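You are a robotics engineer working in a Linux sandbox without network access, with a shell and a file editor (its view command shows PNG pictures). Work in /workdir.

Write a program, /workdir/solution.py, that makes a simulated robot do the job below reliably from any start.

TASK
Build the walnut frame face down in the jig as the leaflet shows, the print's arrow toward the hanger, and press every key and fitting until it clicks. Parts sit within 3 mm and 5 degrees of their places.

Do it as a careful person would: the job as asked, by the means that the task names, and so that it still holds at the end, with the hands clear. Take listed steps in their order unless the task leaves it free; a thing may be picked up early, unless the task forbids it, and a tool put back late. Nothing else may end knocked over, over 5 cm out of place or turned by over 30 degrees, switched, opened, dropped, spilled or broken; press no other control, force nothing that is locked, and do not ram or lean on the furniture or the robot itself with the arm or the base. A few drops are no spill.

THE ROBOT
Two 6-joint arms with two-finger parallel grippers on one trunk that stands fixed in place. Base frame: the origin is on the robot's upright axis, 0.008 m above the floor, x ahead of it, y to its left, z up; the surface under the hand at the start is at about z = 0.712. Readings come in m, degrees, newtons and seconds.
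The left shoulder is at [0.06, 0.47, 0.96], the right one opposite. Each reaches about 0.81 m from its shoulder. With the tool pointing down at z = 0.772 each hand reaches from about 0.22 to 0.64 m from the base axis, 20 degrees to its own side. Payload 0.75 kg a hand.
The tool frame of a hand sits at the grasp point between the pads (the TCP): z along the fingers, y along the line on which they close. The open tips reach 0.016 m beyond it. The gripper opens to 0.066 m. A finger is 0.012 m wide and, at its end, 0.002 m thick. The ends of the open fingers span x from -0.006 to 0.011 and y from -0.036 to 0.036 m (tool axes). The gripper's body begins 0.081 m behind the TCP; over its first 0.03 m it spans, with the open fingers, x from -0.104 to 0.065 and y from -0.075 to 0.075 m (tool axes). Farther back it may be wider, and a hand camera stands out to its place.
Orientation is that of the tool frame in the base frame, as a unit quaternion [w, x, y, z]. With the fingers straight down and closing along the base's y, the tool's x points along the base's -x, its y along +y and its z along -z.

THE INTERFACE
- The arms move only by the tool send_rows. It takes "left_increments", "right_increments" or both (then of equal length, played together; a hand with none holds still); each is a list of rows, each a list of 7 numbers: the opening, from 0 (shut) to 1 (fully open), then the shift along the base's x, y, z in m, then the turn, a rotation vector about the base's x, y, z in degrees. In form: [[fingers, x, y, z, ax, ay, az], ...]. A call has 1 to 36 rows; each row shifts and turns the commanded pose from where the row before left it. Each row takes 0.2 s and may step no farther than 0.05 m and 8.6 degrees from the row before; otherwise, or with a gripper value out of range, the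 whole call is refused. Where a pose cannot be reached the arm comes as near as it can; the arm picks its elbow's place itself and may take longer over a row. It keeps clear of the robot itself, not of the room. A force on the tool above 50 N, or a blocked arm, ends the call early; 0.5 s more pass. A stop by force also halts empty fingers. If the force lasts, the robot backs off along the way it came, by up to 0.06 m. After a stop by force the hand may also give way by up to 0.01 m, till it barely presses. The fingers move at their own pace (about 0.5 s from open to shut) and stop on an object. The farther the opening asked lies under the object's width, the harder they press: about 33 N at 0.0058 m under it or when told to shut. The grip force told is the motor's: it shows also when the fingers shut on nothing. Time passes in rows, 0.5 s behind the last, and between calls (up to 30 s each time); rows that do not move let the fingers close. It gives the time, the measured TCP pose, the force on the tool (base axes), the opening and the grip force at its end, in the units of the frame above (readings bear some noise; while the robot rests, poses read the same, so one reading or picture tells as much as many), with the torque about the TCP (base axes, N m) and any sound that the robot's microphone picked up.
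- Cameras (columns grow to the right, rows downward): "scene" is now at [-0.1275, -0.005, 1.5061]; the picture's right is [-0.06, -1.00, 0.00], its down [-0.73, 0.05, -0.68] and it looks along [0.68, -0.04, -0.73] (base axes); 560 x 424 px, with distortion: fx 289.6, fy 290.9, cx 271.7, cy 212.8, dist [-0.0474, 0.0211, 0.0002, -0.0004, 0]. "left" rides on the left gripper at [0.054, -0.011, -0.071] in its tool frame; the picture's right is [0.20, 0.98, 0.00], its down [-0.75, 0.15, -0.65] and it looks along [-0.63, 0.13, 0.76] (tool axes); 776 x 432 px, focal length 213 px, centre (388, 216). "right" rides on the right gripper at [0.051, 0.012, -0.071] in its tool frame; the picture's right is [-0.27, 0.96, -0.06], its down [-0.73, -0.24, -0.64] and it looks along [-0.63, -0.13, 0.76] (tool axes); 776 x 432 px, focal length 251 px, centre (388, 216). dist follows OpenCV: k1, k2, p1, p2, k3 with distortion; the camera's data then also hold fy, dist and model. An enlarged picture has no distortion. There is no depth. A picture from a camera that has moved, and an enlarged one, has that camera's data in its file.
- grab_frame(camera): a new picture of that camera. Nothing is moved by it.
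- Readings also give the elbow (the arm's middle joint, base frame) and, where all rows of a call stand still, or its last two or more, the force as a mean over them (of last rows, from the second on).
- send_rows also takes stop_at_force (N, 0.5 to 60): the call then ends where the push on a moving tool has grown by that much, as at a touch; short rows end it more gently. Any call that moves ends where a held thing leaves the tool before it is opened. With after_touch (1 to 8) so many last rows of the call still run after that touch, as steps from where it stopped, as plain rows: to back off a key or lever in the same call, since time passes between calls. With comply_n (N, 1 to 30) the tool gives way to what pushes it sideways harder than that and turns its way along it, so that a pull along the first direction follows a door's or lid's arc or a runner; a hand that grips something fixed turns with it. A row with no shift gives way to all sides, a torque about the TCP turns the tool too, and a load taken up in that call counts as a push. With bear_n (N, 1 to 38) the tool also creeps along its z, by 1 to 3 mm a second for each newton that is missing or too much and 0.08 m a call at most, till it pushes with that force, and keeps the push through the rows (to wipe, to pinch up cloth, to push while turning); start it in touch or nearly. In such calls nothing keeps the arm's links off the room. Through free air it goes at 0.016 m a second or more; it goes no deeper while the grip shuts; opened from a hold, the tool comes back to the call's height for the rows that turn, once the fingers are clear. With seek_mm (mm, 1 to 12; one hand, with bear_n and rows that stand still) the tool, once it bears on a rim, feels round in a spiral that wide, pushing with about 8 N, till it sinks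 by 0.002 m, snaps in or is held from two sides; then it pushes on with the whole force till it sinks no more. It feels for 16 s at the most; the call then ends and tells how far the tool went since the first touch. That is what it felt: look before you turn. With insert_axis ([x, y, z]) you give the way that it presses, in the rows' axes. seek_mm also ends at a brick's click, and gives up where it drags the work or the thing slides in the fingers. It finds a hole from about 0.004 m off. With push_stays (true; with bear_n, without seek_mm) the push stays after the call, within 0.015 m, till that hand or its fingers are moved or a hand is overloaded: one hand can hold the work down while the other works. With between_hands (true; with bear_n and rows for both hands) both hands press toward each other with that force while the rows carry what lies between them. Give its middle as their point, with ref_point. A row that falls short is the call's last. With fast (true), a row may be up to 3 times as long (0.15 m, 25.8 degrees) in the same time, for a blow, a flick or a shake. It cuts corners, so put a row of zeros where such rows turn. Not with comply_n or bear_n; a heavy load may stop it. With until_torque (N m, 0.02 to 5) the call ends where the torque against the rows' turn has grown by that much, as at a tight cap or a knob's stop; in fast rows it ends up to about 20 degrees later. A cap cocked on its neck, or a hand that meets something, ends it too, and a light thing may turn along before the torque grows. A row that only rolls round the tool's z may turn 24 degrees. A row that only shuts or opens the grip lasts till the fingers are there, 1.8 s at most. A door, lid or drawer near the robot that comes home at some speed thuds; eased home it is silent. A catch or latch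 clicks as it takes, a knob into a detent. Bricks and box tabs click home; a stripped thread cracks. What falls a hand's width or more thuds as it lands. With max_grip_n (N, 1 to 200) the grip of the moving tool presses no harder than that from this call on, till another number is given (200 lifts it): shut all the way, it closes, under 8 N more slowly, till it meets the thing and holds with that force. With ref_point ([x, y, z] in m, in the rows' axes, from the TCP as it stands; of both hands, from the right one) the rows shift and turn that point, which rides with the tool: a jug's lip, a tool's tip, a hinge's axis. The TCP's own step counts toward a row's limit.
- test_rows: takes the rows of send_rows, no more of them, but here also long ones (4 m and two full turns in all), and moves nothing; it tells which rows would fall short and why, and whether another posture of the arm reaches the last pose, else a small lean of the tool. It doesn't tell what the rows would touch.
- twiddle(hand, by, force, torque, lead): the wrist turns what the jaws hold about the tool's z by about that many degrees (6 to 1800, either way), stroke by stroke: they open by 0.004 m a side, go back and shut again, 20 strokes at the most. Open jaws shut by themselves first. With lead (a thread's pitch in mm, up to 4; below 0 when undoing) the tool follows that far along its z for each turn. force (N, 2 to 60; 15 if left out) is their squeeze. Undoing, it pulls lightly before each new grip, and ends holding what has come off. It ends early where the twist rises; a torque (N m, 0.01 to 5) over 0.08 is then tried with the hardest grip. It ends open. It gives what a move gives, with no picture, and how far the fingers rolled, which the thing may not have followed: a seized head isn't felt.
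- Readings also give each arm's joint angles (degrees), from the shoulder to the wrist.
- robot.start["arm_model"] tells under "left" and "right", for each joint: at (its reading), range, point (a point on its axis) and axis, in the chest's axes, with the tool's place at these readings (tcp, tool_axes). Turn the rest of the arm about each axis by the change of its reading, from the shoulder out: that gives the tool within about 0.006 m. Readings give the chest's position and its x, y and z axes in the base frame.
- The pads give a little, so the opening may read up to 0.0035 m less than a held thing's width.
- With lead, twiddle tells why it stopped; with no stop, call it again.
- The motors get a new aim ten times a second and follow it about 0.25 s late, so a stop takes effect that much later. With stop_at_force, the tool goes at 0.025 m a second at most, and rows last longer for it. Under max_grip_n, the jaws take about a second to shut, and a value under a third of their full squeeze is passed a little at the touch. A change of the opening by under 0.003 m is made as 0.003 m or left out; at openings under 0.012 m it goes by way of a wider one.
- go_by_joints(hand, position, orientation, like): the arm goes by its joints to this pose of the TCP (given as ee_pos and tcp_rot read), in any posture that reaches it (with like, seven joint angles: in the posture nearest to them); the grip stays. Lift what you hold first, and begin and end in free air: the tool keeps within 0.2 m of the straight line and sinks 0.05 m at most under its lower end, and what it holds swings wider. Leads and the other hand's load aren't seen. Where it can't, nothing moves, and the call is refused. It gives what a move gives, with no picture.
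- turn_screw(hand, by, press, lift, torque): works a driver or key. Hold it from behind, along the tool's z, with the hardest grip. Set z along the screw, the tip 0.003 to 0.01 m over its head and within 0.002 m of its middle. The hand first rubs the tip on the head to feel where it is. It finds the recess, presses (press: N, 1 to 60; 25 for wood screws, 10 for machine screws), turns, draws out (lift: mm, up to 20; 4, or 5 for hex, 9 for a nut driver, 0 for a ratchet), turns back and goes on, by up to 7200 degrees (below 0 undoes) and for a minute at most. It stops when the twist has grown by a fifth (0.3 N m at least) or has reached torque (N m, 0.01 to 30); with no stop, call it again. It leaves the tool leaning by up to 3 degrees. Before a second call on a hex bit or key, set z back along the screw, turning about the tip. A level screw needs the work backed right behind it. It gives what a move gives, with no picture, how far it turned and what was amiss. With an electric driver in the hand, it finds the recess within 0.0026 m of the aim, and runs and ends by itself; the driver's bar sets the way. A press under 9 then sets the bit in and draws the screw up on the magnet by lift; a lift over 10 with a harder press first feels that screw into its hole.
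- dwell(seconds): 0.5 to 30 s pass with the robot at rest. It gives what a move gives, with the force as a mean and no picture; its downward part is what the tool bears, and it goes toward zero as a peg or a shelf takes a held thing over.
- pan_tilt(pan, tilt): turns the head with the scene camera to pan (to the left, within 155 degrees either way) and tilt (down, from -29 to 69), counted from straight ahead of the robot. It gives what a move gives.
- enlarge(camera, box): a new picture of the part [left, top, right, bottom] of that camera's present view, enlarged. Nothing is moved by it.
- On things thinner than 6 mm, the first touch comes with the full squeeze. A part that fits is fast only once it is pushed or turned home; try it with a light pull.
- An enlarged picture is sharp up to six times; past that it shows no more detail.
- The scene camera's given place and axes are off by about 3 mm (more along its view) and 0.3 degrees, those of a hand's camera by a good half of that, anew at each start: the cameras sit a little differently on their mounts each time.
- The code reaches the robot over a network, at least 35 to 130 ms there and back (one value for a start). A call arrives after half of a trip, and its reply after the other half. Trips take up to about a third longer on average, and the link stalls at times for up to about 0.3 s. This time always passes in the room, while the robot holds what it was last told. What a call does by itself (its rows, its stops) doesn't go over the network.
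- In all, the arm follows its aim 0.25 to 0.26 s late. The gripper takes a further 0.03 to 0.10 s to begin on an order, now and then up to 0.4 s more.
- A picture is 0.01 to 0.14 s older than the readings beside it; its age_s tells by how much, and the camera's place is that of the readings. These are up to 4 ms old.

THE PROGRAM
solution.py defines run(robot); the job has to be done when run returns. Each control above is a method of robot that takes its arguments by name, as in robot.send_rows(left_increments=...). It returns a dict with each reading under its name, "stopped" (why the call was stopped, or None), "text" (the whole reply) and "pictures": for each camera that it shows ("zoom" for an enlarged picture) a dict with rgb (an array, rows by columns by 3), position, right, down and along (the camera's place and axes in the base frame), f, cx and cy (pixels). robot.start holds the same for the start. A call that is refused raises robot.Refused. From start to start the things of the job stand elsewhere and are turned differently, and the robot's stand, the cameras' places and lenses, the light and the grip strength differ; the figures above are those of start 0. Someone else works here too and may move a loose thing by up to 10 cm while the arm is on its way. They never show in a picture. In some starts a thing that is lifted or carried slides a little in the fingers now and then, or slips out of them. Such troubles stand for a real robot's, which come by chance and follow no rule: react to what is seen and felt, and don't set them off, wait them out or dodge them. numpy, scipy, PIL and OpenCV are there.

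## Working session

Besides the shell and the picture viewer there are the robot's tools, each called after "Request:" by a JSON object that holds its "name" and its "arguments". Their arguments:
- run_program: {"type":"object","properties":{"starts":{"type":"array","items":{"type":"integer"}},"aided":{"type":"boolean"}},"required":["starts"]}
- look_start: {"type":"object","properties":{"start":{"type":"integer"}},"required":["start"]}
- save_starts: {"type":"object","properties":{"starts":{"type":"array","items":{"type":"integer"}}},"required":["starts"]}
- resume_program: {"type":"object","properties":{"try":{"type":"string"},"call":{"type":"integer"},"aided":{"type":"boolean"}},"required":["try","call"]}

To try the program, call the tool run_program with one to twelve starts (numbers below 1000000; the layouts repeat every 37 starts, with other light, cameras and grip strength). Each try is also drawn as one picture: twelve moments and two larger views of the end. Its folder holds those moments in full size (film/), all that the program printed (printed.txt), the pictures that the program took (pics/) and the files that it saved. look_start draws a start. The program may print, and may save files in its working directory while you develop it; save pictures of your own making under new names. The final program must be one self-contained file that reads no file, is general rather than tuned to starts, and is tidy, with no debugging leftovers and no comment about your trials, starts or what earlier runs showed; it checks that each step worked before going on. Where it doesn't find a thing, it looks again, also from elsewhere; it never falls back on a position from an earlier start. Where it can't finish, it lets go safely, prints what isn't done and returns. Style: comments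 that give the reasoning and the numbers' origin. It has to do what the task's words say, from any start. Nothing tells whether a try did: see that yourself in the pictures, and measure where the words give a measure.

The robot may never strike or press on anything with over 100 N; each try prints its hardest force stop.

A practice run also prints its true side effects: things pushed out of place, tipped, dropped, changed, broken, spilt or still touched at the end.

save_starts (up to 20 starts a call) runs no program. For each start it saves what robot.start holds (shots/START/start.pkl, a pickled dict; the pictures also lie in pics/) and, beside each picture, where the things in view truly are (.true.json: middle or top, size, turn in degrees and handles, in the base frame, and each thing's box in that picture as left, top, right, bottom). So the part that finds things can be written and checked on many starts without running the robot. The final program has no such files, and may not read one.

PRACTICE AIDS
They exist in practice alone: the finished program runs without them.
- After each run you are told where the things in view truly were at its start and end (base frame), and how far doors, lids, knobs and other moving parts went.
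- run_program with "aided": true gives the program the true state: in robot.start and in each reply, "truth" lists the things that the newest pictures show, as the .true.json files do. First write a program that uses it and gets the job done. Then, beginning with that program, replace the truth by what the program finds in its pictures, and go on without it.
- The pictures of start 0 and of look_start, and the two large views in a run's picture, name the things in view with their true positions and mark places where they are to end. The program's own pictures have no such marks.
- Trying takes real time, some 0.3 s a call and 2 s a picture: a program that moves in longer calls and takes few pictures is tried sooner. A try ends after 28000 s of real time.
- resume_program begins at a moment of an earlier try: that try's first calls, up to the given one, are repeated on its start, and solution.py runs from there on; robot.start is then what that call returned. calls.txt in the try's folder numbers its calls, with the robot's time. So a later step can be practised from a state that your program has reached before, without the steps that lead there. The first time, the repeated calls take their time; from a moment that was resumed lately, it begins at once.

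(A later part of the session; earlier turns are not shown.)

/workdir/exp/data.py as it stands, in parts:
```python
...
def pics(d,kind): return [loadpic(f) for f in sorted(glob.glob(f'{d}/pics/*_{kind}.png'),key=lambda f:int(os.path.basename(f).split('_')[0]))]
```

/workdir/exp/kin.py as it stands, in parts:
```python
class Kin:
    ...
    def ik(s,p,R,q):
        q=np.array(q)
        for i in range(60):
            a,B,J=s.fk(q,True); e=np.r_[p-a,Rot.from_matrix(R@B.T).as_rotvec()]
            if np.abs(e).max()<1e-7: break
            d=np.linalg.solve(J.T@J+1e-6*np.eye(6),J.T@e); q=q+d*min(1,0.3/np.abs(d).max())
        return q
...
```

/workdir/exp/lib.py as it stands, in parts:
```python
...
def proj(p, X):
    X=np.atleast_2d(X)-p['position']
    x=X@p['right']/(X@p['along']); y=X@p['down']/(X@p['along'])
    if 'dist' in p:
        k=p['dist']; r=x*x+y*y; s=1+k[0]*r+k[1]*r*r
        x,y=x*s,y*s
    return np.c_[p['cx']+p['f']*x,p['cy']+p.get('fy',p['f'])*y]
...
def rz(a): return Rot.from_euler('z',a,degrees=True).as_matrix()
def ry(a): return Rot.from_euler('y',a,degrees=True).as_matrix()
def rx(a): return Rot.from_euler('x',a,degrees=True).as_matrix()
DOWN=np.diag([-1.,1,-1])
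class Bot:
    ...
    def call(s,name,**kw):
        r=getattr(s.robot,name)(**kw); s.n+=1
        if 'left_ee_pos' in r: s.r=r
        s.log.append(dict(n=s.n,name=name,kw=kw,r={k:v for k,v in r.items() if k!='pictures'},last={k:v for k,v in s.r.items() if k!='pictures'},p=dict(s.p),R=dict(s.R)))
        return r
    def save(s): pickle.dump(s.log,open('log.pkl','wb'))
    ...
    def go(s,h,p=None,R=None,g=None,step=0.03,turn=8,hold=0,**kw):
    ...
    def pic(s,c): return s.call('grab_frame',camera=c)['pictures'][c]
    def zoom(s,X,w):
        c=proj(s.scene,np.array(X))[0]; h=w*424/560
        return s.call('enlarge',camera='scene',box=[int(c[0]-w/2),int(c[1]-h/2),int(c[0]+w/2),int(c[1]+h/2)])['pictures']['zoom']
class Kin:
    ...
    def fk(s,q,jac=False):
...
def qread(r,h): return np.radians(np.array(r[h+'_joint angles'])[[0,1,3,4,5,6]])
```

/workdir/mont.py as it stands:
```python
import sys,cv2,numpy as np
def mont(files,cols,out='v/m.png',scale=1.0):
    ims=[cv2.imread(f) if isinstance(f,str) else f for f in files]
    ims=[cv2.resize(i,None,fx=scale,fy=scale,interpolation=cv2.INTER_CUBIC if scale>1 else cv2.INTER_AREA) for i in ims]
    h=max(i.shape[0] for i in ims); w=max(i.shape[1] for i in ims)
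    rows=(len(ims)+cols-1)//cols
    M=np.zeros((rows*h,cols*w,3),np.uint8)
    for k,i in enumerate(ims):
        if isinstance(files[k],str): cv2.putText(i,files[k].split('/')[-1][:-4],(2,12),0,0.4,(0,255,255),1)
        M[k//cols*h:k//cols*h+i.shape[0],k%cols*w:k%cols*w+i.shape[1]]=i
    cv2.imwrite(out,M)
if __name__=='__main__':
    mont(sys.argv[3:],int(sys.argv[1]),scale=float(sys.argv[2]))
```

Request:
{"name": "run_program", "arguments": {"starts": [0,1], "aided": true}}

```text
start 0: the program ran to its end; ended at 321 s after 362 calls; force stops 0; side effects: none; picture: runs/005_start0/film.png
truly, at the start (base frame, m): long moulding middle [0.472, 0.16, 0.728], turned 2.0 degrees; short moulding middle [0.569, 0.224, 0.728], turned -165.0 degrees; long moulding middle [0.466, 0.415, 0.728], turned 16.0 degrees; short moulding middle [0.572, 0.328, 0.728], turned -9.0 degrees; acrylic pane middle [0.489, -0.319, 0.787], turned -88.0 degrees; window mount middle [0.531, -0.318, 0.788], turned -88.0 degrees; red pickup print middle [0.573, -0.316, 0.788], turned -88.0 degrees; studded backing board middle [0.612, -0.315, 0.788], turned -88.0 degrees; dovetail key middle [0.312, -0.147, 0.719], turned 150.0 degrees; retaining button middle [0.438, 0.278, 0.718], turned 17.0 degrees; dovetail key middle [0.386, -0.384, 0.719], turned 7.0 degrees; retaining button middle [0.324, 0.009, 0.718], turned 7.0 degrees; dovetail key middle [0.396, -0.436, 0.719], turned -156.0 degrees; dovetail key middle [0.455, -0.428, 0.719], turned 60.0 degrees; retaining button middle [0.306, 0.068, 0.718], turned 114.0 degrees; sawtooth hanger middle [0.333, -0.232, 0.717], turned 124.0 degrees
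truly, at the end (base frame, m): long moulding middle [0.472, 0.16, 0.728], turned 2.0 degrees; short moulding middle [0.569, 0.224, 0.728], turned -165.0 degrees; long moulding middle [0.466, 0.415, 0.728], turned 16.0 degrees; short moulding middle [0.572, 0.328, 0.728], turned -9.0 degrees; acrylic pane middle [0.489, -0.319, 0.787], turned -88.0 degrees; window mount middle [0.531, -0.318, 0.788], turned -88.0 degrees; red pickup print middle [0.573, -0.316, 0.788], turned -88.0 degrees; studded backing board middle [0.612, -0.315, 0.788], turned -88.0 degrees; dovetail key middle [0.312, -0.147, 0.719], turned 150.0 degrees; retaining button middle [0.438, 0.278, 0.718], turned 17.0 degrees; dovetail key middle [0.386, -0.384, 0.719], turned 7.0 degrees; retaining button middle [0.324, 0.009, 0.718], turned 7.0 degrees; dovetail key middle [0.396, -0.436, 0.719], turned -156.0 degrees; dovetail key middle [0.455, -0.428, 0.719], turned 60.0 degrees; retaining button middle [0.306, 0.068, 0.718], turned 114.0 degrees; sawtooth hanger middle [0.333, -0.232, 0.717], turned 124.0 degrees
1  t 1.9 pos [517.5  99.7 826.6] err [-2.5 -0.3 -3.4] [0.5 0.7 0. ] F [1.5, -1.5, 2.2] g 0.066 0.1 q [38.8, 40.9, 0.0, 76.8, 0.8, 38.3, -1.7]
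2  t 3.4 pos [ 360.4 -201.5  829.7] err [ 0.4 -1.5 -0.3] [-0.4  0.2 -0.3] F [0.7, 0.1, 2.0] g 0.066 0.1 q [41.9, 22.2, 0.0, 106.0, -0.1, 52.2, 22.2]
time_s: 3.4
left_ee_pos: [0.5178, 0.1, 0.8258]
left_tcp_rot: [0.196, 0.335, 0.919, -0.071]
left_force: [1.8, -1.2, 2.3]
left_ft_torque: [0.09, 0.13, 0.0]
left_grip_width: 0.066
left_finger_force: 0.0
left_joint angles: [38.8, 40.9, 0.0, 76.8, 0.8, 38.2, -1.8]
left_elbow: [0.248, 0.3191, 1.148]
right_ee_pos: [0.3604, -0.2015, 0.8297]
right_tcp_rot: [-0.002, -0.171, 0.985, -0.003]
right_force: [0.7, 0.1, 2.0]
right_ft_torque: [-0.1, 0.09, 0.01]
right_grip_width: 0.066
right_finger_force: 0.1
right_joint angles: [41.9, 22.2, 0.0, 106.0, -0.1, 52.2, 22.2]
right_elbow: [0.1861, -0.3571, 1.2148]
chest position: [-0.0002, 0.0, 0.9598]
chest axes: [[1.0, 0.0, 0.0], [0.0, 1.0, 0.0], [0.0, 0.0, 1.0]]
head pan, tilt: [-3.6, 47.1]

start 1: the program ran to its end; ended at 280 s after 362 calls; force stops 0; side effects: none; picture: runs/005_start1/film.png
truly, at the start (base frame, m): long moulding middle [0.472, 0.298, 0.738], turned -177.0 degrees; short moulding middle [0.422, 0.165, 0.738], turned -177.0 degrees; long moulding middle [0.456, 0.228, 0.738], turned 2.0 degrees; short moulding middle [0.418, 0.375, 0.738], turned 175.0 degrees; acrylic pane middle [0.527, -0.335, 0.793], turned -86.0 degrees; window mount middle [0.566, -0.332, 0.793], turned -86.0 degrees; red pickup print middle [0.605, -0.329, 0.793], turned -86.0 degrees; studded backing board middle [0.641, -0.326, 0.793], turned -86.0 degrees; dovetail key middle [0.325, -0.132, 0.729], turned -165.0 degrees; retaining button middle [0.496, -0.356, 0.728], turned 33.0 degrees; dovetail key middle [0.339, -0.373, 0.729], turned -15.0 degrees; retaining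 button middle [0.301, -0.222, 0.728], turned 140.0 degrees; dovetail key middle [0.331, 0.088, 0.729], turned -74.0 degrees; retaining button middle [0.335, -0.01, 0.728], turned 87.0 degrees; retaining button middle [0.569, -0.206, 0.728], turned 74.0 degrees; sawtooth hanger middle [0.371, -0.047, 0.728], turned 148.0 degrees
truly, at the end (base frame, m): long moulding middle [0.472, 0.298, 0.738], turned -177.0 degrees; short moulding middle [0.422, 0.165, 0.738], turned -177.0 degrees; long moulding middle [0.456, 0.228, 0.738], turned 2.0 degrees; short moulding middle [0.418, 0.375, 0.738], turned 175.0 degrees; acrylic pane middle [0.527, -0.335, 0.793], turned -86.0 degrees; window mount middle [0.566, -0.332, 0.793], turned -86.0 degrees; red pickup print middle [0.605, -0.329, 0.793], turned -86.0 degrees; studded backing board middle [0.641, -0.326, 0.793], turned -86.0 degrees; dovetail key middle [0.325, -0.132, 0.729], turned -165.0 degrees; retaining button middle [0.496, -0.356, 0.728], turned 33.0 degrees; dovetail key middle [0.339, -0.373, 0.729], turned -15.0 degrees; retaining button middle [0.301, -0.222, 0.728], turned 140.0 degrees; dovetail key middle [0.331, 0.088, 0.729], turned -74.0 degrees; retaining button middle [0.335, -0.01, 0.728], turned 87.0 degrees; retaining button middle [0.569, -0.206, 0.728], turned 74.0 degrees; sawtooth hanger middle [0.371, -0.047, 0.728], turned 148.0 degrees
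1  t 1.7 pos [513.6 102.9 821.7] err [-6.4  2.9 -8.3] [1.  1.2 0.1] F [-5.9, 4.0, 1.4] g 0.066 0.0 q [38.8, 40.7, 0.0, 77.9, 0.7, 38.1, -1.6]
2  t 3.0 pos [ 359.4 -199.2  830. ] err [-0.6  0.8  0. ] [-0.2  0.3 -0.1] F [1.0, 1.7, 1.2] g 0.066 0.0 q [42.1, 22.3, 0.0, 105.8, 0.0, 52.3, 22.2]
time_s: 3.0
left_ee_pos: [0.5143, 0.1024, 0.8215]
left_tcp_rot: [0.191, 0.335, 0.92, -0.07]
left_force: [-5.1, 3.0, 1.0]
left_ft_torque: [0.08, 0.15, 0.01]
left_grip_width: 0.066
left_finger_force: 0.0
left_joint angles: [38.8, 40.8, 0.0, 77.7, 0.7, 37.9, -1.7]
left_elbow: [0.248, 0.319, 1.1479]
right_ee_pos: [0.3594, -0.1992, 0.83]
right_tcp_rot: [-0.003, -0.173, 0.985, -0.001]
right_force: [1.0, 1.7, 1.2]
right_ft_torque: [-0.09, 0.13, 0.02]
right_grip_width: 0.066
right_finger_force: 0.0
right_joint angles: [42.1, 22.3, 0.0, 105.8, 0.0, 52.3, 22.2]
right_elbow: [0.185, -0.3571, 1.215]
chest position: [-0.0, -0.0002, 0.96]
chest axes: [[1.0, 0.0, 0.0], [0.0, 1.0, 0.0], [0.0, 0.0, 1.0]]
head pan, tilt: [2.1, 60.3]
```

```bash
cd /workdir; python3 -c "import matplotlib; print(matplotlib.__version__)"; cat > exp/plot.py <<'EOF'
import cv2,numpy as np
COL=[(255,0,0),(0,0,255),(0,150,0),(200,0,200),(0,160,200),(0,0,0)]
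def plot(series,title='',w=400,h=300,line=True):
    im=np.full((h,w,3),255,np.uint8)
    A=np.vstack([np.c_[x,y] for x,y in series]); lo=A.min(0); hi=A.max(0); sp=np.maximum(hi-lo,1e-9)
    f=lambda x,y:np.c_[40+(np.array(x)-lo[0])/sp[0]*(w-50),h-20-(np.array(y)-lo[1])/sp[1]*(h-40)].astype(np.int32)
    for t in np.linspace(0,1,5):
        v=lo+t*sp; p=f([v[0]],[v[1]])[0]
        cv2.line(im,(40,p[1]),(w,p[1]),(225,)*3); cv2.line(im,(p[0],20),(p[0],h-20),(225,)*3)
        cv2.putText(im,'%.4g'%v[1],(0,p[1]),0,0.33,(0,0,0)); cv2.putText(im,'%.4g'%v[0],(p[0]-20,h-5),0,0.33,(0,0,0))
    for k,(x,y) in enumerate(series):
        P=f(x,y)
        if line: cv2.polylines(im,[P],False,COL[k%6],1,cv2.LINE_AA)
        for p in P: cv2.circle(im,tuple(p),2,COL[k%6],-1)
    cv2.putText(im,title,(45,13),0,0.45,(0,0,0)); return im
EOF
python3 -c "
import sys; sys.path.insert(0,'exp')
from lib import *; from data import *; from mont import mont; from plot import plot
ims=[]
for s in (0,1):
  d=f'runs/005_start{s}'; st=pickle.load(open(d+'/start.pkl','rb')); L=pickle.load(open(d+'/log.pkl','rb'))[2:]
  for h in ('left','right'):
    K=Kin(st,h); C=[];M=[]
    for l in L:
        r=l['r']; q=qread(r,h); p,R,J=K.fk(q,True)
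        C.append(l['Q'][h]); M.append(q)
    C=np.degrees(C);M=np.degrees(M)
    for j in range(6):
        sl=slice(j*60,j*60+60); c0=C[-1,j]
        ims.append(plot([(C[sl,j]-c0,M[sl,j]-c0)],f'{s} {h} j{j} {c0:.0f}',w=280,h=260))
mont(ims,6)
"
```

```text
Traceback (most recent call last):
  File "<string>", line 1, in <module>
    import matplotlib; print(matplotlib.__version__)
    ^^^^^^^^^^^^^^^^^
ModuleNotFoundError: No module named 'matplotlib'
```

View /workdir/v/m.png

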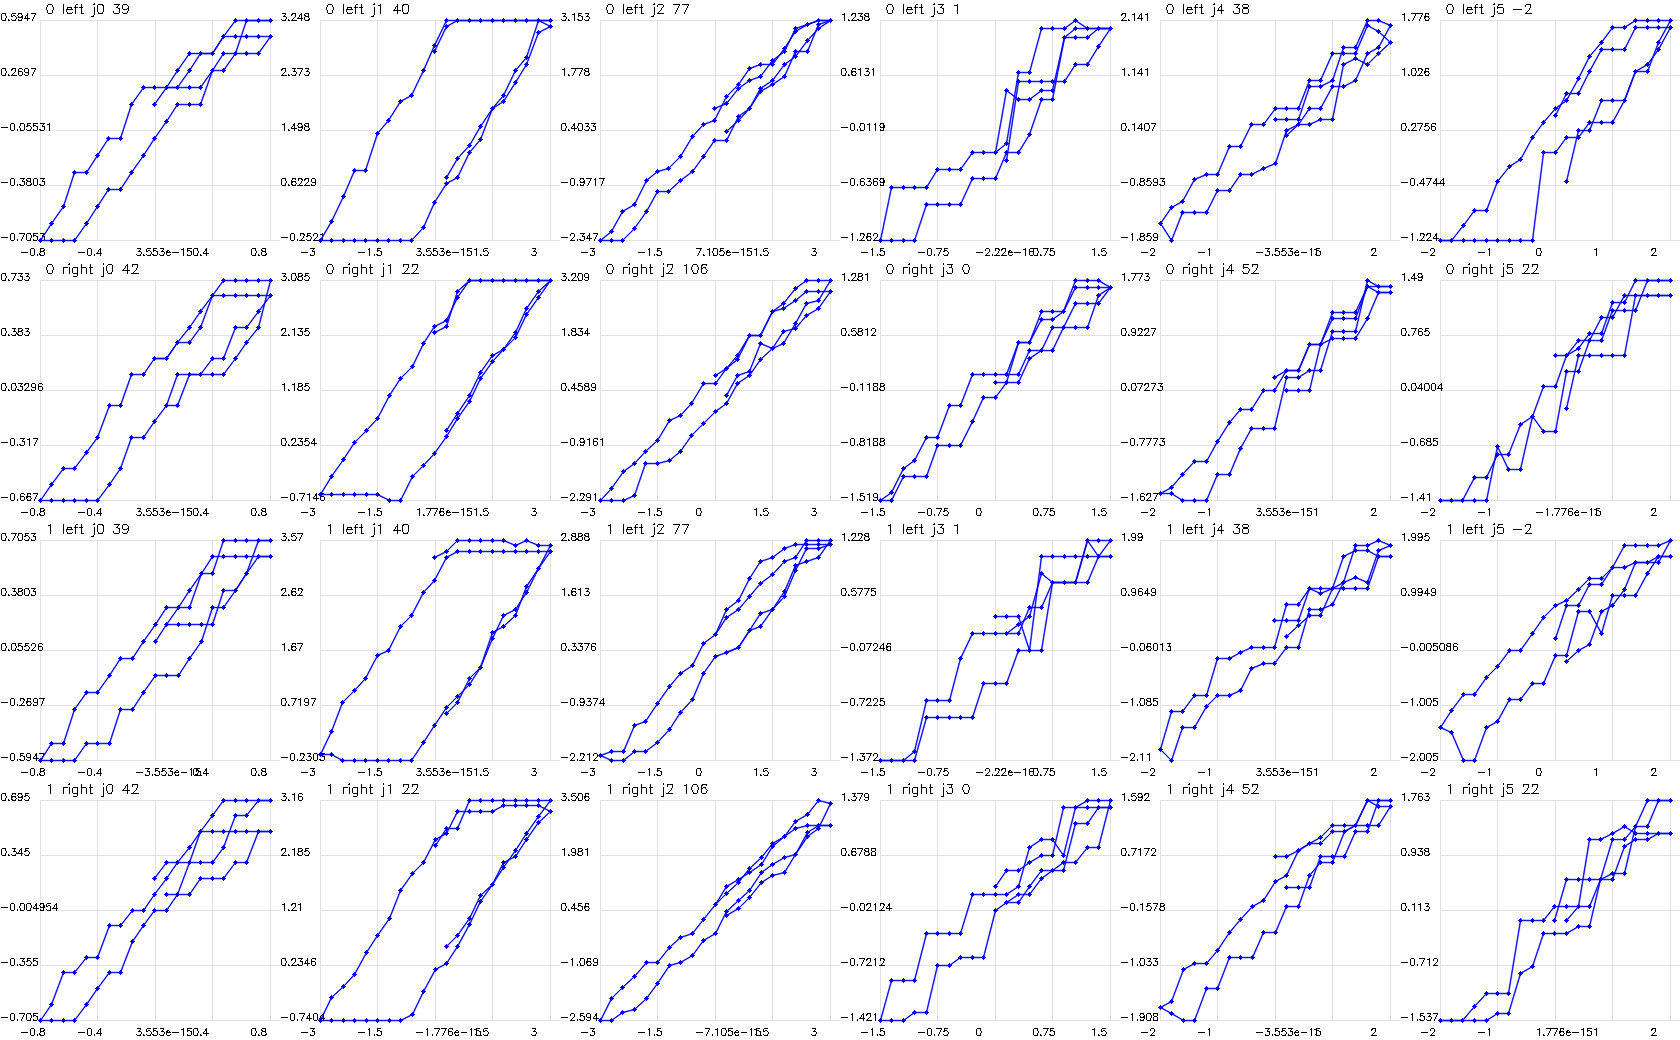

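```bash
cd /workdir
cat >> exp/kin.py <<'EOF'
def R2q(R):
    q=Rot.from_matrix(R).as_quat(); return [float(q[3]),float(q[0]),float(q[1]),float(q[2])]
EOF
cat exp/base.py exp/kin.py > exp/lib.py
cat > exp/e4.py <<'EOF'
def run(robot):
    b=Bot(robot); s=robot.start; rng=np.random.default_rng(1)
    pickle.dump({k:v for k,v in s.items() if k!='pictures'},open('start.pkl','wb'))
    K={h:Kin(s,h) for h in b.p}; SG={'left':1,'right':-1}
    def goj(h,p,R):
        b.call('go_by_joints',hand=h,position=list(map(float,p)),orientation=R2q(R)); b.p[h]=np.array(p,float); b.R[h]=R
    def park(h): goj(h,[0.24,0.6*SG[h],1.0],DOWN)
    park('left'); park('right')
    b.call('pan_tilt',pan=0,tilt=52); b.scene=b.pic('scene')
    T=s['truth']; pane=[t for t in T if 'pane' in t['name']][0]; z0=T[0]['foot_top_z'][0]
    c=np.array([pane['centre'][0]-0.025,pane['centre'][1]+0.295,z0])
    b.zoom(c,b.scene['f']*0.4)
    for dx in (-0.07,0.08):
        for dy in (-0.08,0.08): b.zoom(c+[dx,dy,0],93)
    def jgo(h,p,R):
        q0=K[h].ik(b.p[h],b.R[h],qread(b.r,h)); q1=solve(h,p,R)
        n=int(np.abs(np.degrees(q1-q0)).sum()/7)+2; rows=[]
        for t in np.linspace(0,1,n+1)[1:]:
            a,A=K[h].fk(q0+t*(q1-q0)); a=a+[0,0,0.04*np.sin(np.pi*t)]
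            d=a-b.p[h]; w=Rot.from_matrix(A@b.R[h].T).as_rotvec(degrees=True); m=int(np.linalg.norm(d)/0.045)+1
            rows+=[[b.g[h],*map(float,d/m),*map(float,w/m)]]*m; b.p[h]=a; b.R[h]=A
        rows+=[[b.g[h],0,0,0,0,0,0]]*2
        for i in range(0,len(rows),36):
            r=b.call('send_rows',**{h+'_increments':rows[i:i+36]})
            if r['stopped']: print('STOP',r['stopped'])
    def solve(h,p,R):
        d=p[:2]-[0.06,0.47*SG[h]]; az=np.arctan2(d[1],d[0])
        q=K[h].ik(p,R,np.array([-SG[h]*az,0.6,1.3,0,1.0,0]))
        q[5]=(q[5]+np.pi)%(2*np.pi)-np.pi
        a,A=K[h].fk(q)
        if np.linalg.norm(a-p)>1e-4 or (q<K[h].rng[:,0]+0.08).any() or (q>K[h].rng[:,1]-0.08).any() or q[2]<0.4 or q[4]<0.25: return None
        return q
    for h in ('left','right'):
        k=0
        while k<30:
            p=c+[rng.uniform(-0.12,0.07),SG[h]*rng.uniform(-0.05,0.13),rng.uniform(0.10 if h=='left' else 0.13,0.26)]
            d=p[:2]-[0.06,0.47*SG[h]]; az=np.degrees(np.arctan2(d[1],d[0]))
            R=rz(az)@ry(-rng.uniform(0,35))@rx(rng.uniform(-18,18))@rz(rng.uniform(-120,120))@DOWN
            v=R@[-0.3,0,0.95]; cam=p+R@[0.05,0,-0.07]; hit=cam+v*(z0-cam[2])/v[2]
            if np.linalg.norm(hit[:2]-c[:2])>0.07 or solve(h,p,R) is None: continue
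            b.g[h]=[0,1,0.5][k%3]; k+=1
            jgo(h,p,R); b.pic(h)
        b.g[h]=1
        names=['long','short','button'] if h=='left' else ['key','hanger']
        for nm in names:
            ts=[t for t in T if nm in t['name'] and t['centre'][1]*SG[h]>0.1 and (h=='left' or t['centre'][0]<0.37)]
            if not ts: continue
            t=ts[-1]; X=np.array(t['centre'])
            if nm=='long': X=X-np.sign(np.cos(np.radians(t['yaw'])))*rz(t['yaw'])@[0.1,0,0]
            for yaw in (-90,0,90):
                R=rz(yaw)@DOWN; p=X+R@[0.02,0,-0.055]
                if solve(h,p,R) is None: continue
                b.go(h,b.p[h]+[0,0,0.03])
                jgo(h,p,R); b.pic(h); b.call('enlarge',camera=h,box=[388-110,160-61,388+110,160+61])
        if h=='right':
            b.go(h,b.p[h]+[0,0,0.15])
            for nm in ('mount','print'):
                t=[t for t in T if nm in t['name']][0]
                p=np.array(t['centre'])+[0.0,0,0.13]; R=rz(-150)@DOWN
                if solve(h,p,R) is None: R=rz(150)@DOWN
                jgo(h,p,R); b.pic(h)
        b.go(h,b.p[h]+[0,0,0.05]); park(h)
    for y in (0.0,-0.12): b.zoom([0.7,y,0.76],60)
    b.save()
EOF
cat exp/lib.py exp/e4.py > solution.py
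```

```text
(no output)
```

Request:
{"name": "run_program", "arguments": {"starts": [0,2,7], "aided": true}}

```text
start 0: the program ran to its end; ended at 562 s after 221 calls; force stops 0; side effects: none; picture: runs/006_start0/film.png
truly, at the start (base frame, m): long moulding middle [0.472, 0.16, 0.728], turned 2.0 degrees; short moulding middle [0.569, 0.224, 0.728], turned -165.0 degrees; long moulding middle [0.466, 0.415, 0.728], turned 16.0 degrees; short moulding middle [0.572, 0.328, 0.728], turned -9.0 degrees; acrylic pane middle [0.489, -0.319, 0.787], turned -88.0 degrees; window mount middle [0.531, -0.318, 0.788], turned -88.0 degrees; red pickup print middle [0.573, -0.316, 0.788], turned -88.0 degrees; studded backing board middle [0.612, -0.315, 0.788], turned -88.0 degrees; dovetail key middle [0.312, -0.147, 0.719], turned 150.0 degrees; retaining button middle [0.438, 0.278, 0.718], turned 17.0 degrees; dovetail key middle [0.386, -0.384, 0.719], turned 7.0 degrees; retaining button middle [0.324, 0.009, 0.718], turned 7.0 degrees; dovetail key middle [0.396, -0.436, 0.719], turned -156.0 degrees; dovetail key middle [0.455, -0.428, 0.719], turned 60.0 degrees; retaining button middle [0.306, 0.068, 0.718], turned 114.0 degrees; sawtooth hanger middle [0.333, -0.232, 0.717], turned 124.0 degrees
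truly, at the end (base frame, m): long moulding middle [0.472, 0.16, 0.728], turned 2.0 degrees; short moulding middle [0.569, 0.224, 0.728], turned -165.0 degrees; long moulding middle [0.519, 0.388, 0.728], turned 16.0 degrees; short moulding middle [0.572, 0.328, 0.728], turned -9.0 degrees; acrylic pane middle [0.489, -0.319, 0.787], turned -88.0 degrees; window mount middle [0.531, -0.318, 0.788], turned -88.0 degrees; red pickup print middle [0.573, -0.316, 0.788], turned -88.0 degrees; studded backing board middle [0.612, -0.315, 0.788], turned -88.0 degrees; retaining button middle [0.438, 0.278, 0.718], turned 17.0 degrees; dovetail key middle [0.386, -0.384, 0.719], turned 7.0 degrees; retaining button middle [0.324, 0.009, 0.718], turned 7.0 degrees; dovetail key middle [0.396, -0.436, 0.719], turned -156.0 degrees; dovetail key middle [0.455, -0.428, 0.719], turned 60.0 degrees; retaining button middle [0.306, 0.068, 0.718], turned 114.0 degrees; sawtooth hanger middle [0.333, -0.232, 0.717], turned 124.0 degrees; wall buffer middle [0.306, 0.159, 0.719], turned -14.0 degrees

start 2: the program crashed; ended at 470 s after 188 calls; force stops 0; side effects: none; picture: runs/006_start2/film.png
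truly, at the start (base frame, m): long moulding middle [0.445, 0.288, 0.745], turned 7.0 degrees; short moulding middle [0.454, 0.341, 0.745], turned -177.0 degrees; long moulding middle [0.318, 0.415, 0.745], turned -177.0 degrees; short moulding middle [0.39, 0.506, 0.745], turned 16.0 degrees; acrylic pane middle [0.502, -0.206, 0.798], turned -83.0 degrees; window mount middle [0.54, -0.201, 0.798], turned -83.0 degrees; red pickup print middle [0.577, -0.196, 0.798], turned -83.0 degrees; studded backing board middle [0.612, -0.192, 0.798], turned -83.0 degrees; dovetail key middle [0.288, 0.071, 0.736], turned -168.0 degrees; retaining button middle [0.307, 0.31, 0.735], turned 68.0 degrees; dovetail key middle [0.275, -0.087, 0.736], turned -160.0 degrees; retaining button middle [0.589, -0.059, 0.735], turned -36.0 degrees; dovetail key middle [0.423, -0.341, 0.736], turned -101.0 degrees; retaining button middle [0.343, -0.019, 0.735], turned -7.0 degrees; dovetail key middle [0.281, 0.166, 0.736], turned -105.0 degrees; retaining button middle [0.386, -0.24, 0.735], turned 112.0 degrees
truly, at the end (base frame, m): long moulding middle [0.445, 0.288, 0.745], turned 7.0 degrees; short moulding middle [0.454, 0.341, 0.745], turned -177.0 degrees; long moulding middle [0.318, 0.415, 0.745], turned -177.0 degrees; short moulding middle [0.39, 0.506, 0.745], turned 16.0 degrees; acrylic pane middle [0.502, -0.206, 0.798], turned -83.0 degrees; window mount middle [0.54, -0.201, 0.798], turned -83.0 degrees; red pickup print middle [0.577, -0.196, 0.798], turned -83.0 degrees; studded backing board middle [0.612, -0.192, 0.798], turned -83.0 degrees; retaining button middle [0.307, 0.31, 0.735], turned 68.0 degrees; retaining button middle [0.589, -0.059, 0.735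], turned -36.0 degrees; dovetail key middle [0.423, -0.341, 0.736], turned -101.0 degrees; retaining button middle [0.343, -0.019, 0.735], turned -7.0 degrees; retaining button middle [0.386, -0.24, 0.735], turned 112.0 degrees; sawtooth hanger middle [0.384, -0.097, 0.735], turned -101.0 degrees; wall buffer middle [0.419, -0.213, 0.736], turned -140.0 degrees; wall buffer middle [0.308, 0.011, 0.736], turned 20.0 degrees
Traceback (most recent call last):
  File "solution.py", line 136, in run
    jgo(h,p,R); b.pic(h)
    ~~~^^^^^^^
  File "solution.py", line 92, in jgo
    n=int(np.abs(np.degrees(q1-q0)).sum()/7)+2; rows=[]
                            ~~^~~
TypeError: unsupported operand type(s) for -: 'NoneType' and 'float'

start 7: the program ran to its end; ended at 531 s after 209 calls; force stops 0; side effects: none; picture: runs/006_start7/film.png
truly, at the start (base frame, m): long moulding middle [0.521, 0.158, 0.733], turned 2.0 degrees; short moulding middle [0.478, 0.28, 0.733], turned -2.0 degrees; long moulding middle [0.463, 0.379, 0.733], turned 42.0 degrees; short moulding middle [0.453, 0.21, 0.733], turned 179.0 degrees; acrylic pane middle [0.487, -0.363, 0.79], turned -88.0 degrees; window mount middle [0.527, -0.361, 0.79], turned -88.0 degrees; red pickup print middle [0.568, -0.359, 0.79], turned -88.0 degrees; studded backing board middle [0.605, -0.358, 0.79], turned -88.0 degrees; dovetail key middle [0.325, 0.119, 0.724], turned 118.0 degrees; retaining button middle [0.284, -0.194, 0.723], turned 100.0 degrees; dovetail key middle [0.492, -0.232, 0.724], turned -150.0 degrees; retaining button middle [0.288, 0.363, 0.723], turned -9.0 degrees; dovetail key middle [0.26, 0.002, 0.724], turned 148.0 degrees; retaining button middle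 [0.42, -0.466, 0.723], turned -75.0 degrees; dovetail key middle [0.356, -0.304, 0.724], turned 105.0 degrees; retaining button middle [0.386, -0.398, 0.723], turned -109.0 degrees
truly, at the end (base frame, m): long moulding middle [0.521, 0.158, 0.733], turned 2.0 degrees; short moulding middle [0.478, 0.28, 0.733], turned -2.0 degrees; long moulding middle [0.463, 0.379, 0.733], turned 42.0 degrees; short moulding middle [0.453, 0.21, 0.733], turned 179.0 degrees; acrylic pane middle [0.487, -0.363, 0.79], turned -88.0 degrees; window mount middle [0.527, -0.361, 0.79], turned -88.0 degrees; red pickup print middle [0.568, -0.359, 0.79], turned -88.0 degrees; studded backing board middle [0.605, -0.358, 0.79], turned -88.0 degrees; retaining button middle [0.284, -0.194, 0.723], turned 100.0 degrees; dovetail key middle [0.492, -0.232, 0.724], turned -150.0 degrees; retaining button middle [0.288, 0.363, 0.723], turned -9.0 degrees; retaining button middle [0.42, -0.466, 0.723], turned -75.0 degrees; dovetail key middle [0.356, -0.304, 0.724], turned 105.0 degrees; retaining button middle [0.386, -0.398, 0.723], turned -109.0 degrees; sawtooth hanger middle [0.377, 0.149, 0.723], turned -72.0 degrees; wall buffer middle [0.386, -0.285, 0.724], turned -30.0 degrees
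truly, parts that move: mailer right front ear turns from 90 (shut) to 0 (open) degrees: -0 at the start, -0 to -0 on the way, -0 at the end
```

```bash
cd /workdir; P=runs/006_start0/pics; ls $P/*.png | sed 's/.*\///' | tr '\n' ' '; python3 mont.py 3 0.72 $(ls $P/*zoom.png | tail -17) $(ls $P/*right.png | tail -2)
```

```text
000_left.png 000_right.png 000_scene.png 005_scene.png 006_zoom.png 007_zoom.png 008_zoom.png 009_zoom.png 010_zoom.png 014_left.png 016_left.png 021_left.png 024_left.png 026_left.png 029_left.png 032_left.png 035_left.png 038_left.png 041_left.png 043_left.png 046_left.png 049_left.png 052_left.png 056_left.png 060_left.png 064_left.png 067_left.png 069_left.png 073_left.png 075_left.png 078_left.png 080_left.png 083_left.png 085_left.png 088_left.png 090_left.png 093_left.png 095_left.png 098_left.png 103_left.png 104_zoom.png 107_left.png 108_zoom.png 112_left.png 113_zoom.png 118_left.png 119_zoom.png 122_left.png 123_zoom.png 126_left.png 127_zoom.png 132_left.png 133_zoom.png 137_left.png 138_zoom.png 141_left.png 142_zoom.png 148_right.png 151_right.png 154_right.png 157_right.png 159_right.png 162_right.png 165_right.png 169_right.png 172_right.png 176_right.png 179_right.png 182_right.png 184_right.png 186_right.png 188_right.png 191_right.png 193_right.png 195_right.png 197_right.png 200_right.png 202_right.png 204_right.png 206_right.png 208_right.png 212_right.png 214_right.png 216_right.png 219_right.png 222_right.png 224_right.png 228_right.png 229_zoom.png 233_right.png 234_zoom.png 237_right.png 238_zoom.png 241_right.png 242_zoom.png 245_right.png 246_zoom.png 250_right.png 251_zoom.png 255_right.png 257_right.png 260_zoom.png 261_zoom.png 
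```

View /workdir/v/m.png

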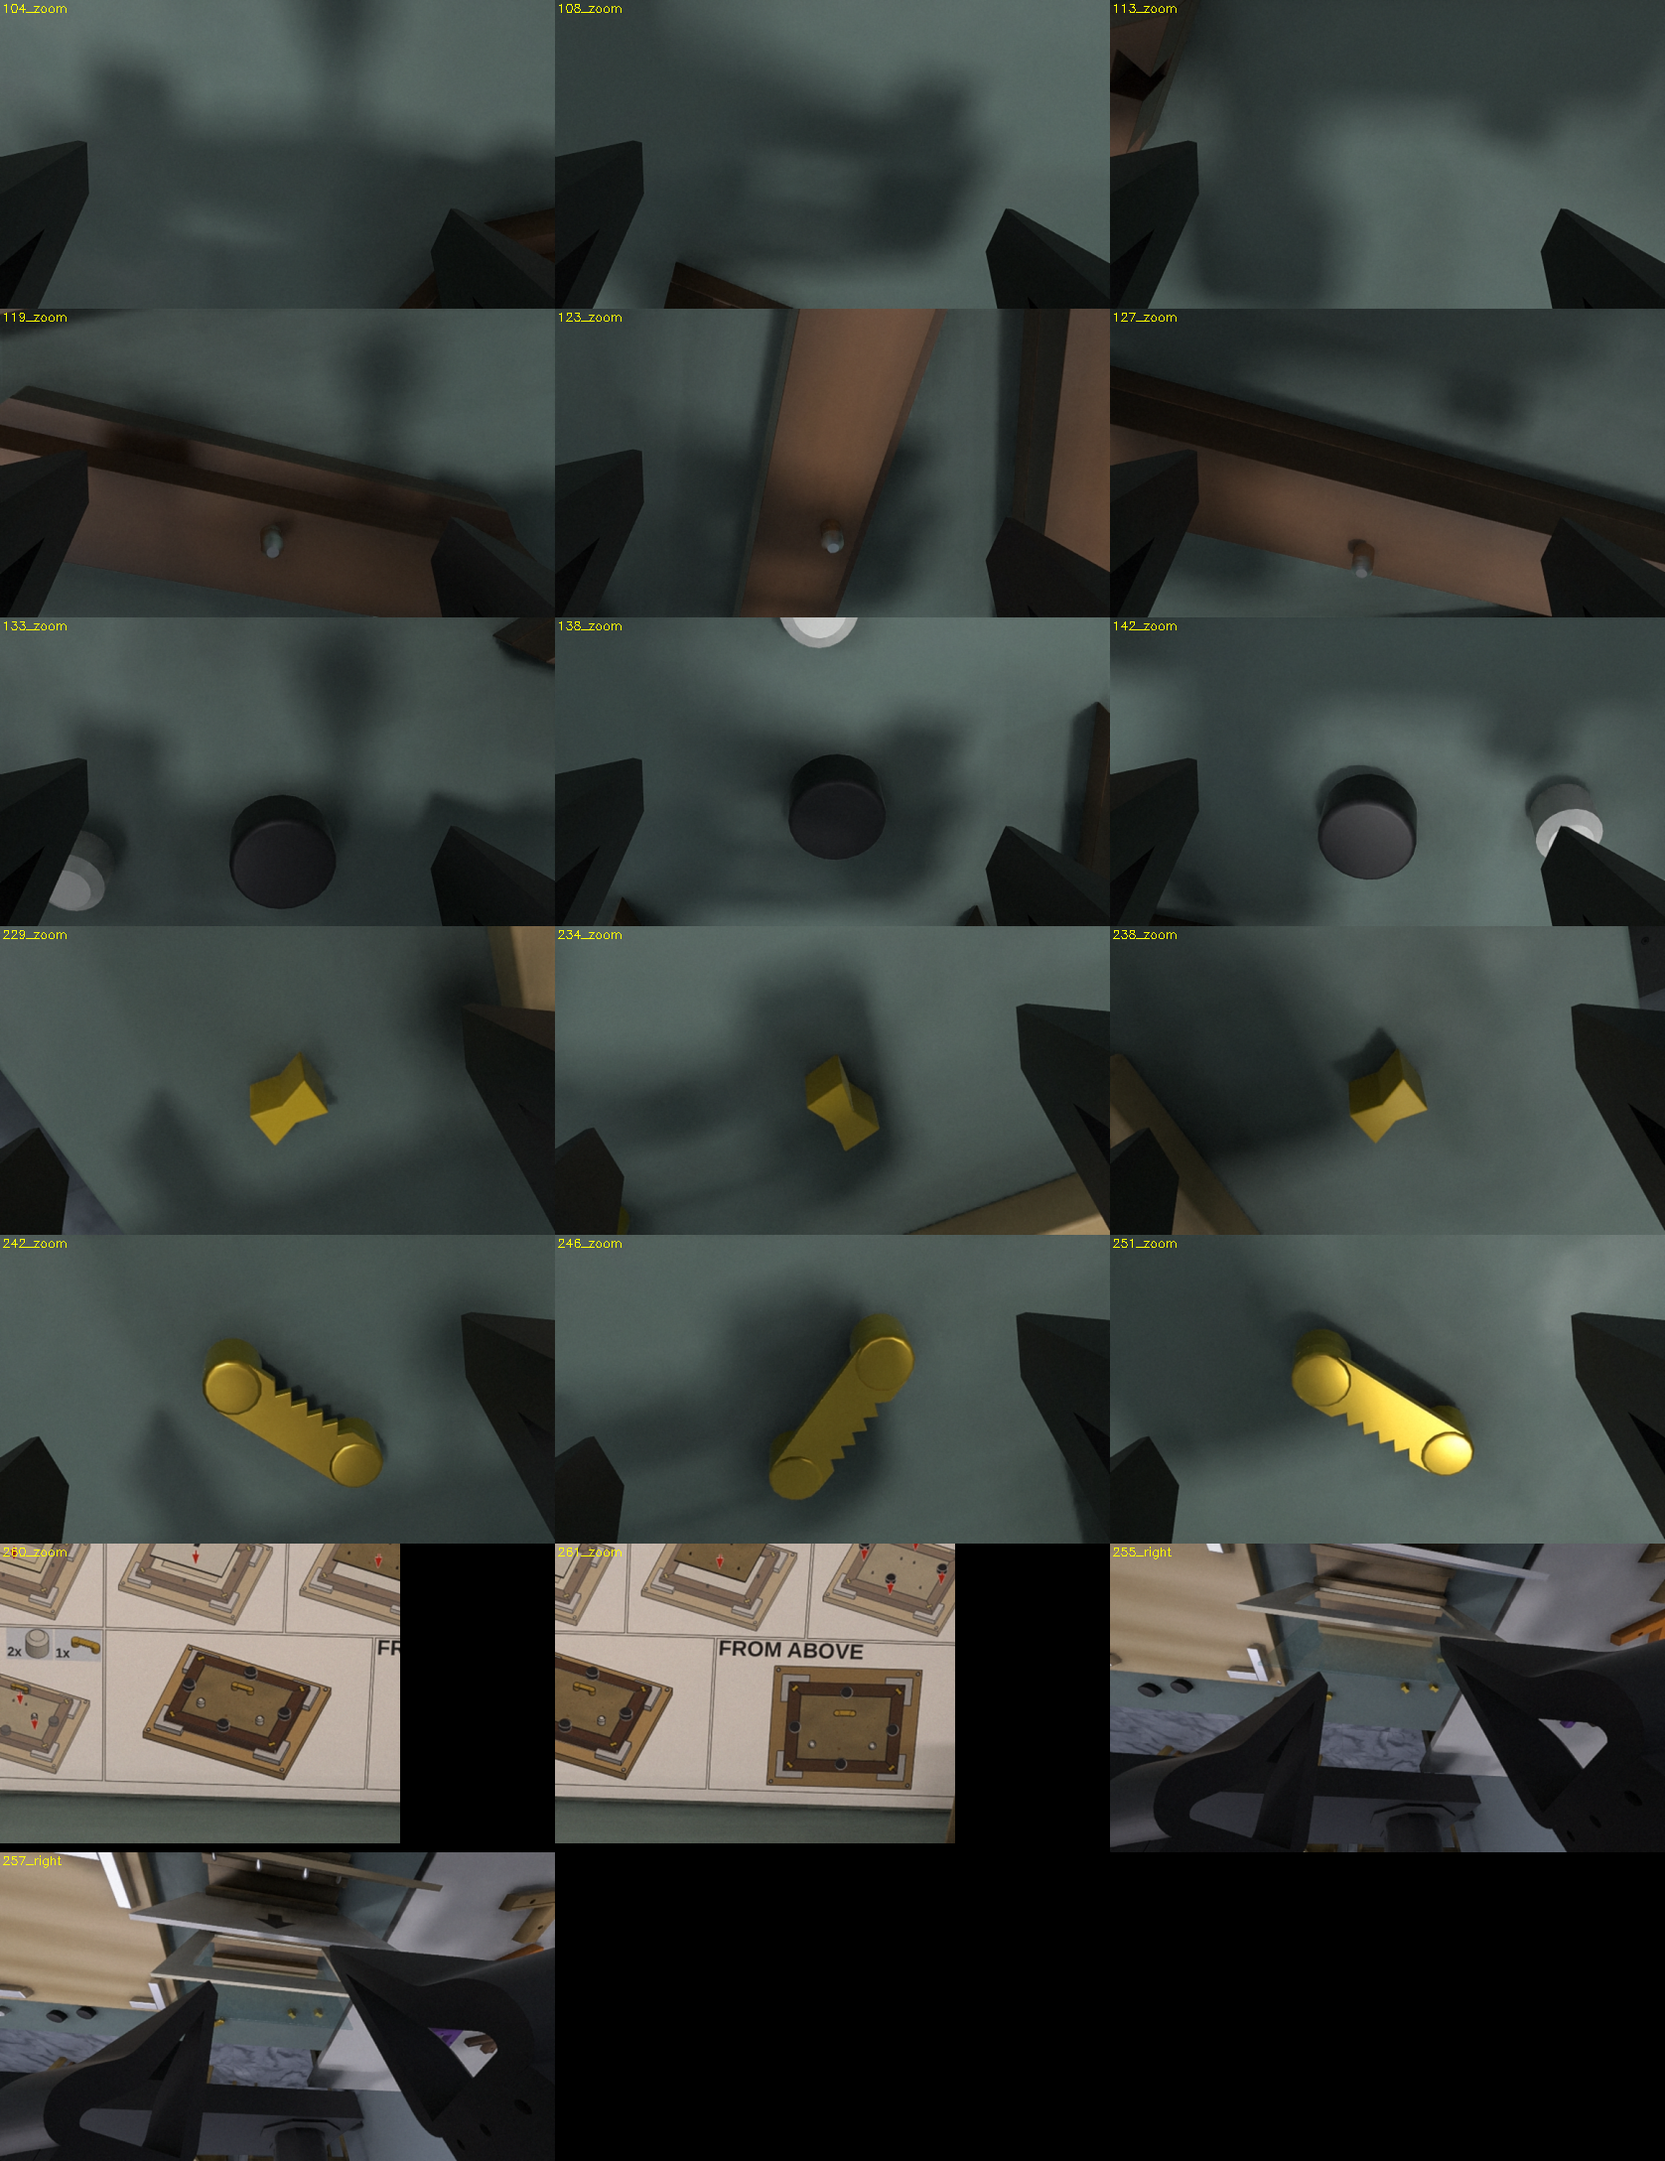

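```bash
cd /workdir
cat > exp/ortho.py <<'EOF'
import sys; sys.path.insert(0,'exp')
from lib import *; from data import *
def ortho(ps,c,yaw,w,h,res,grid=0.01):
    xs=np.arange(h/2,-h/2,-res); ys=np.arange(w/2,-w/2,-res)
    X,Y=np.meshgrid(xs,ys,indexing='ij'); P=np.c_[X.ravel(),Y.ravel(),0*X.ravel()]@rz(yaw).T+c
    M=np.zeros(X.shape+(3,),np.uint8)
    for p in ps:
        uv=proj(p,P).reshape(X.shape+(2,)).astype(np.float32)
        cv2.remap(p['rgb'],uv[...,0],uv[...,1],cv2.INTER_CUBIC,dst=M,borderMode=cv2.BORDER_TRANSPARENT)
    M=(255*(M[...,::-1]/255.)**0.7).astype(np.uint8).copy()
    for x in np.arange(-30,30)*grid:
        cv2.putText(M,'%d'%round(x*1e3),(0,int((h/2-x)/res)+4),0,0.35,(0,255,255))
        cv2.putText(M,'%d'%round(x*1e3),(int((w/2-x)/res)-10,10),0,0.35,(0,255,255))
        for y in np.arange(-30,30)*grid: cv2.circle(M,(int((w/2-y)/res),int((h/2-x)/res)),1,(255,255,0),-1)
    return M
EOF
python3 -c "
import sys; sys.path.insert(0,'exp')
from ortho import *; from mont import mont
Z=pics('runs/006_start0','zoom')[:5]
cv2.imwrite('v/m.png',ortho(Z,[0.487,-0.02,0.724],2,0.42,0.29,0.0003))
P='runs/006_start0/pics/'
g=lambda f:(255*(cv2.imread(f)/255.)**0.6).astype(np.uint8)
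Q=sorted(glob.glob('runs/006_start7/pics/*zoom.png'))[5:11]
mont([g(f) for f in [P+'112_left.png',P+'119_zoom.png']+Q],2,'v/a.png')
"
```

```text
(no output)
```

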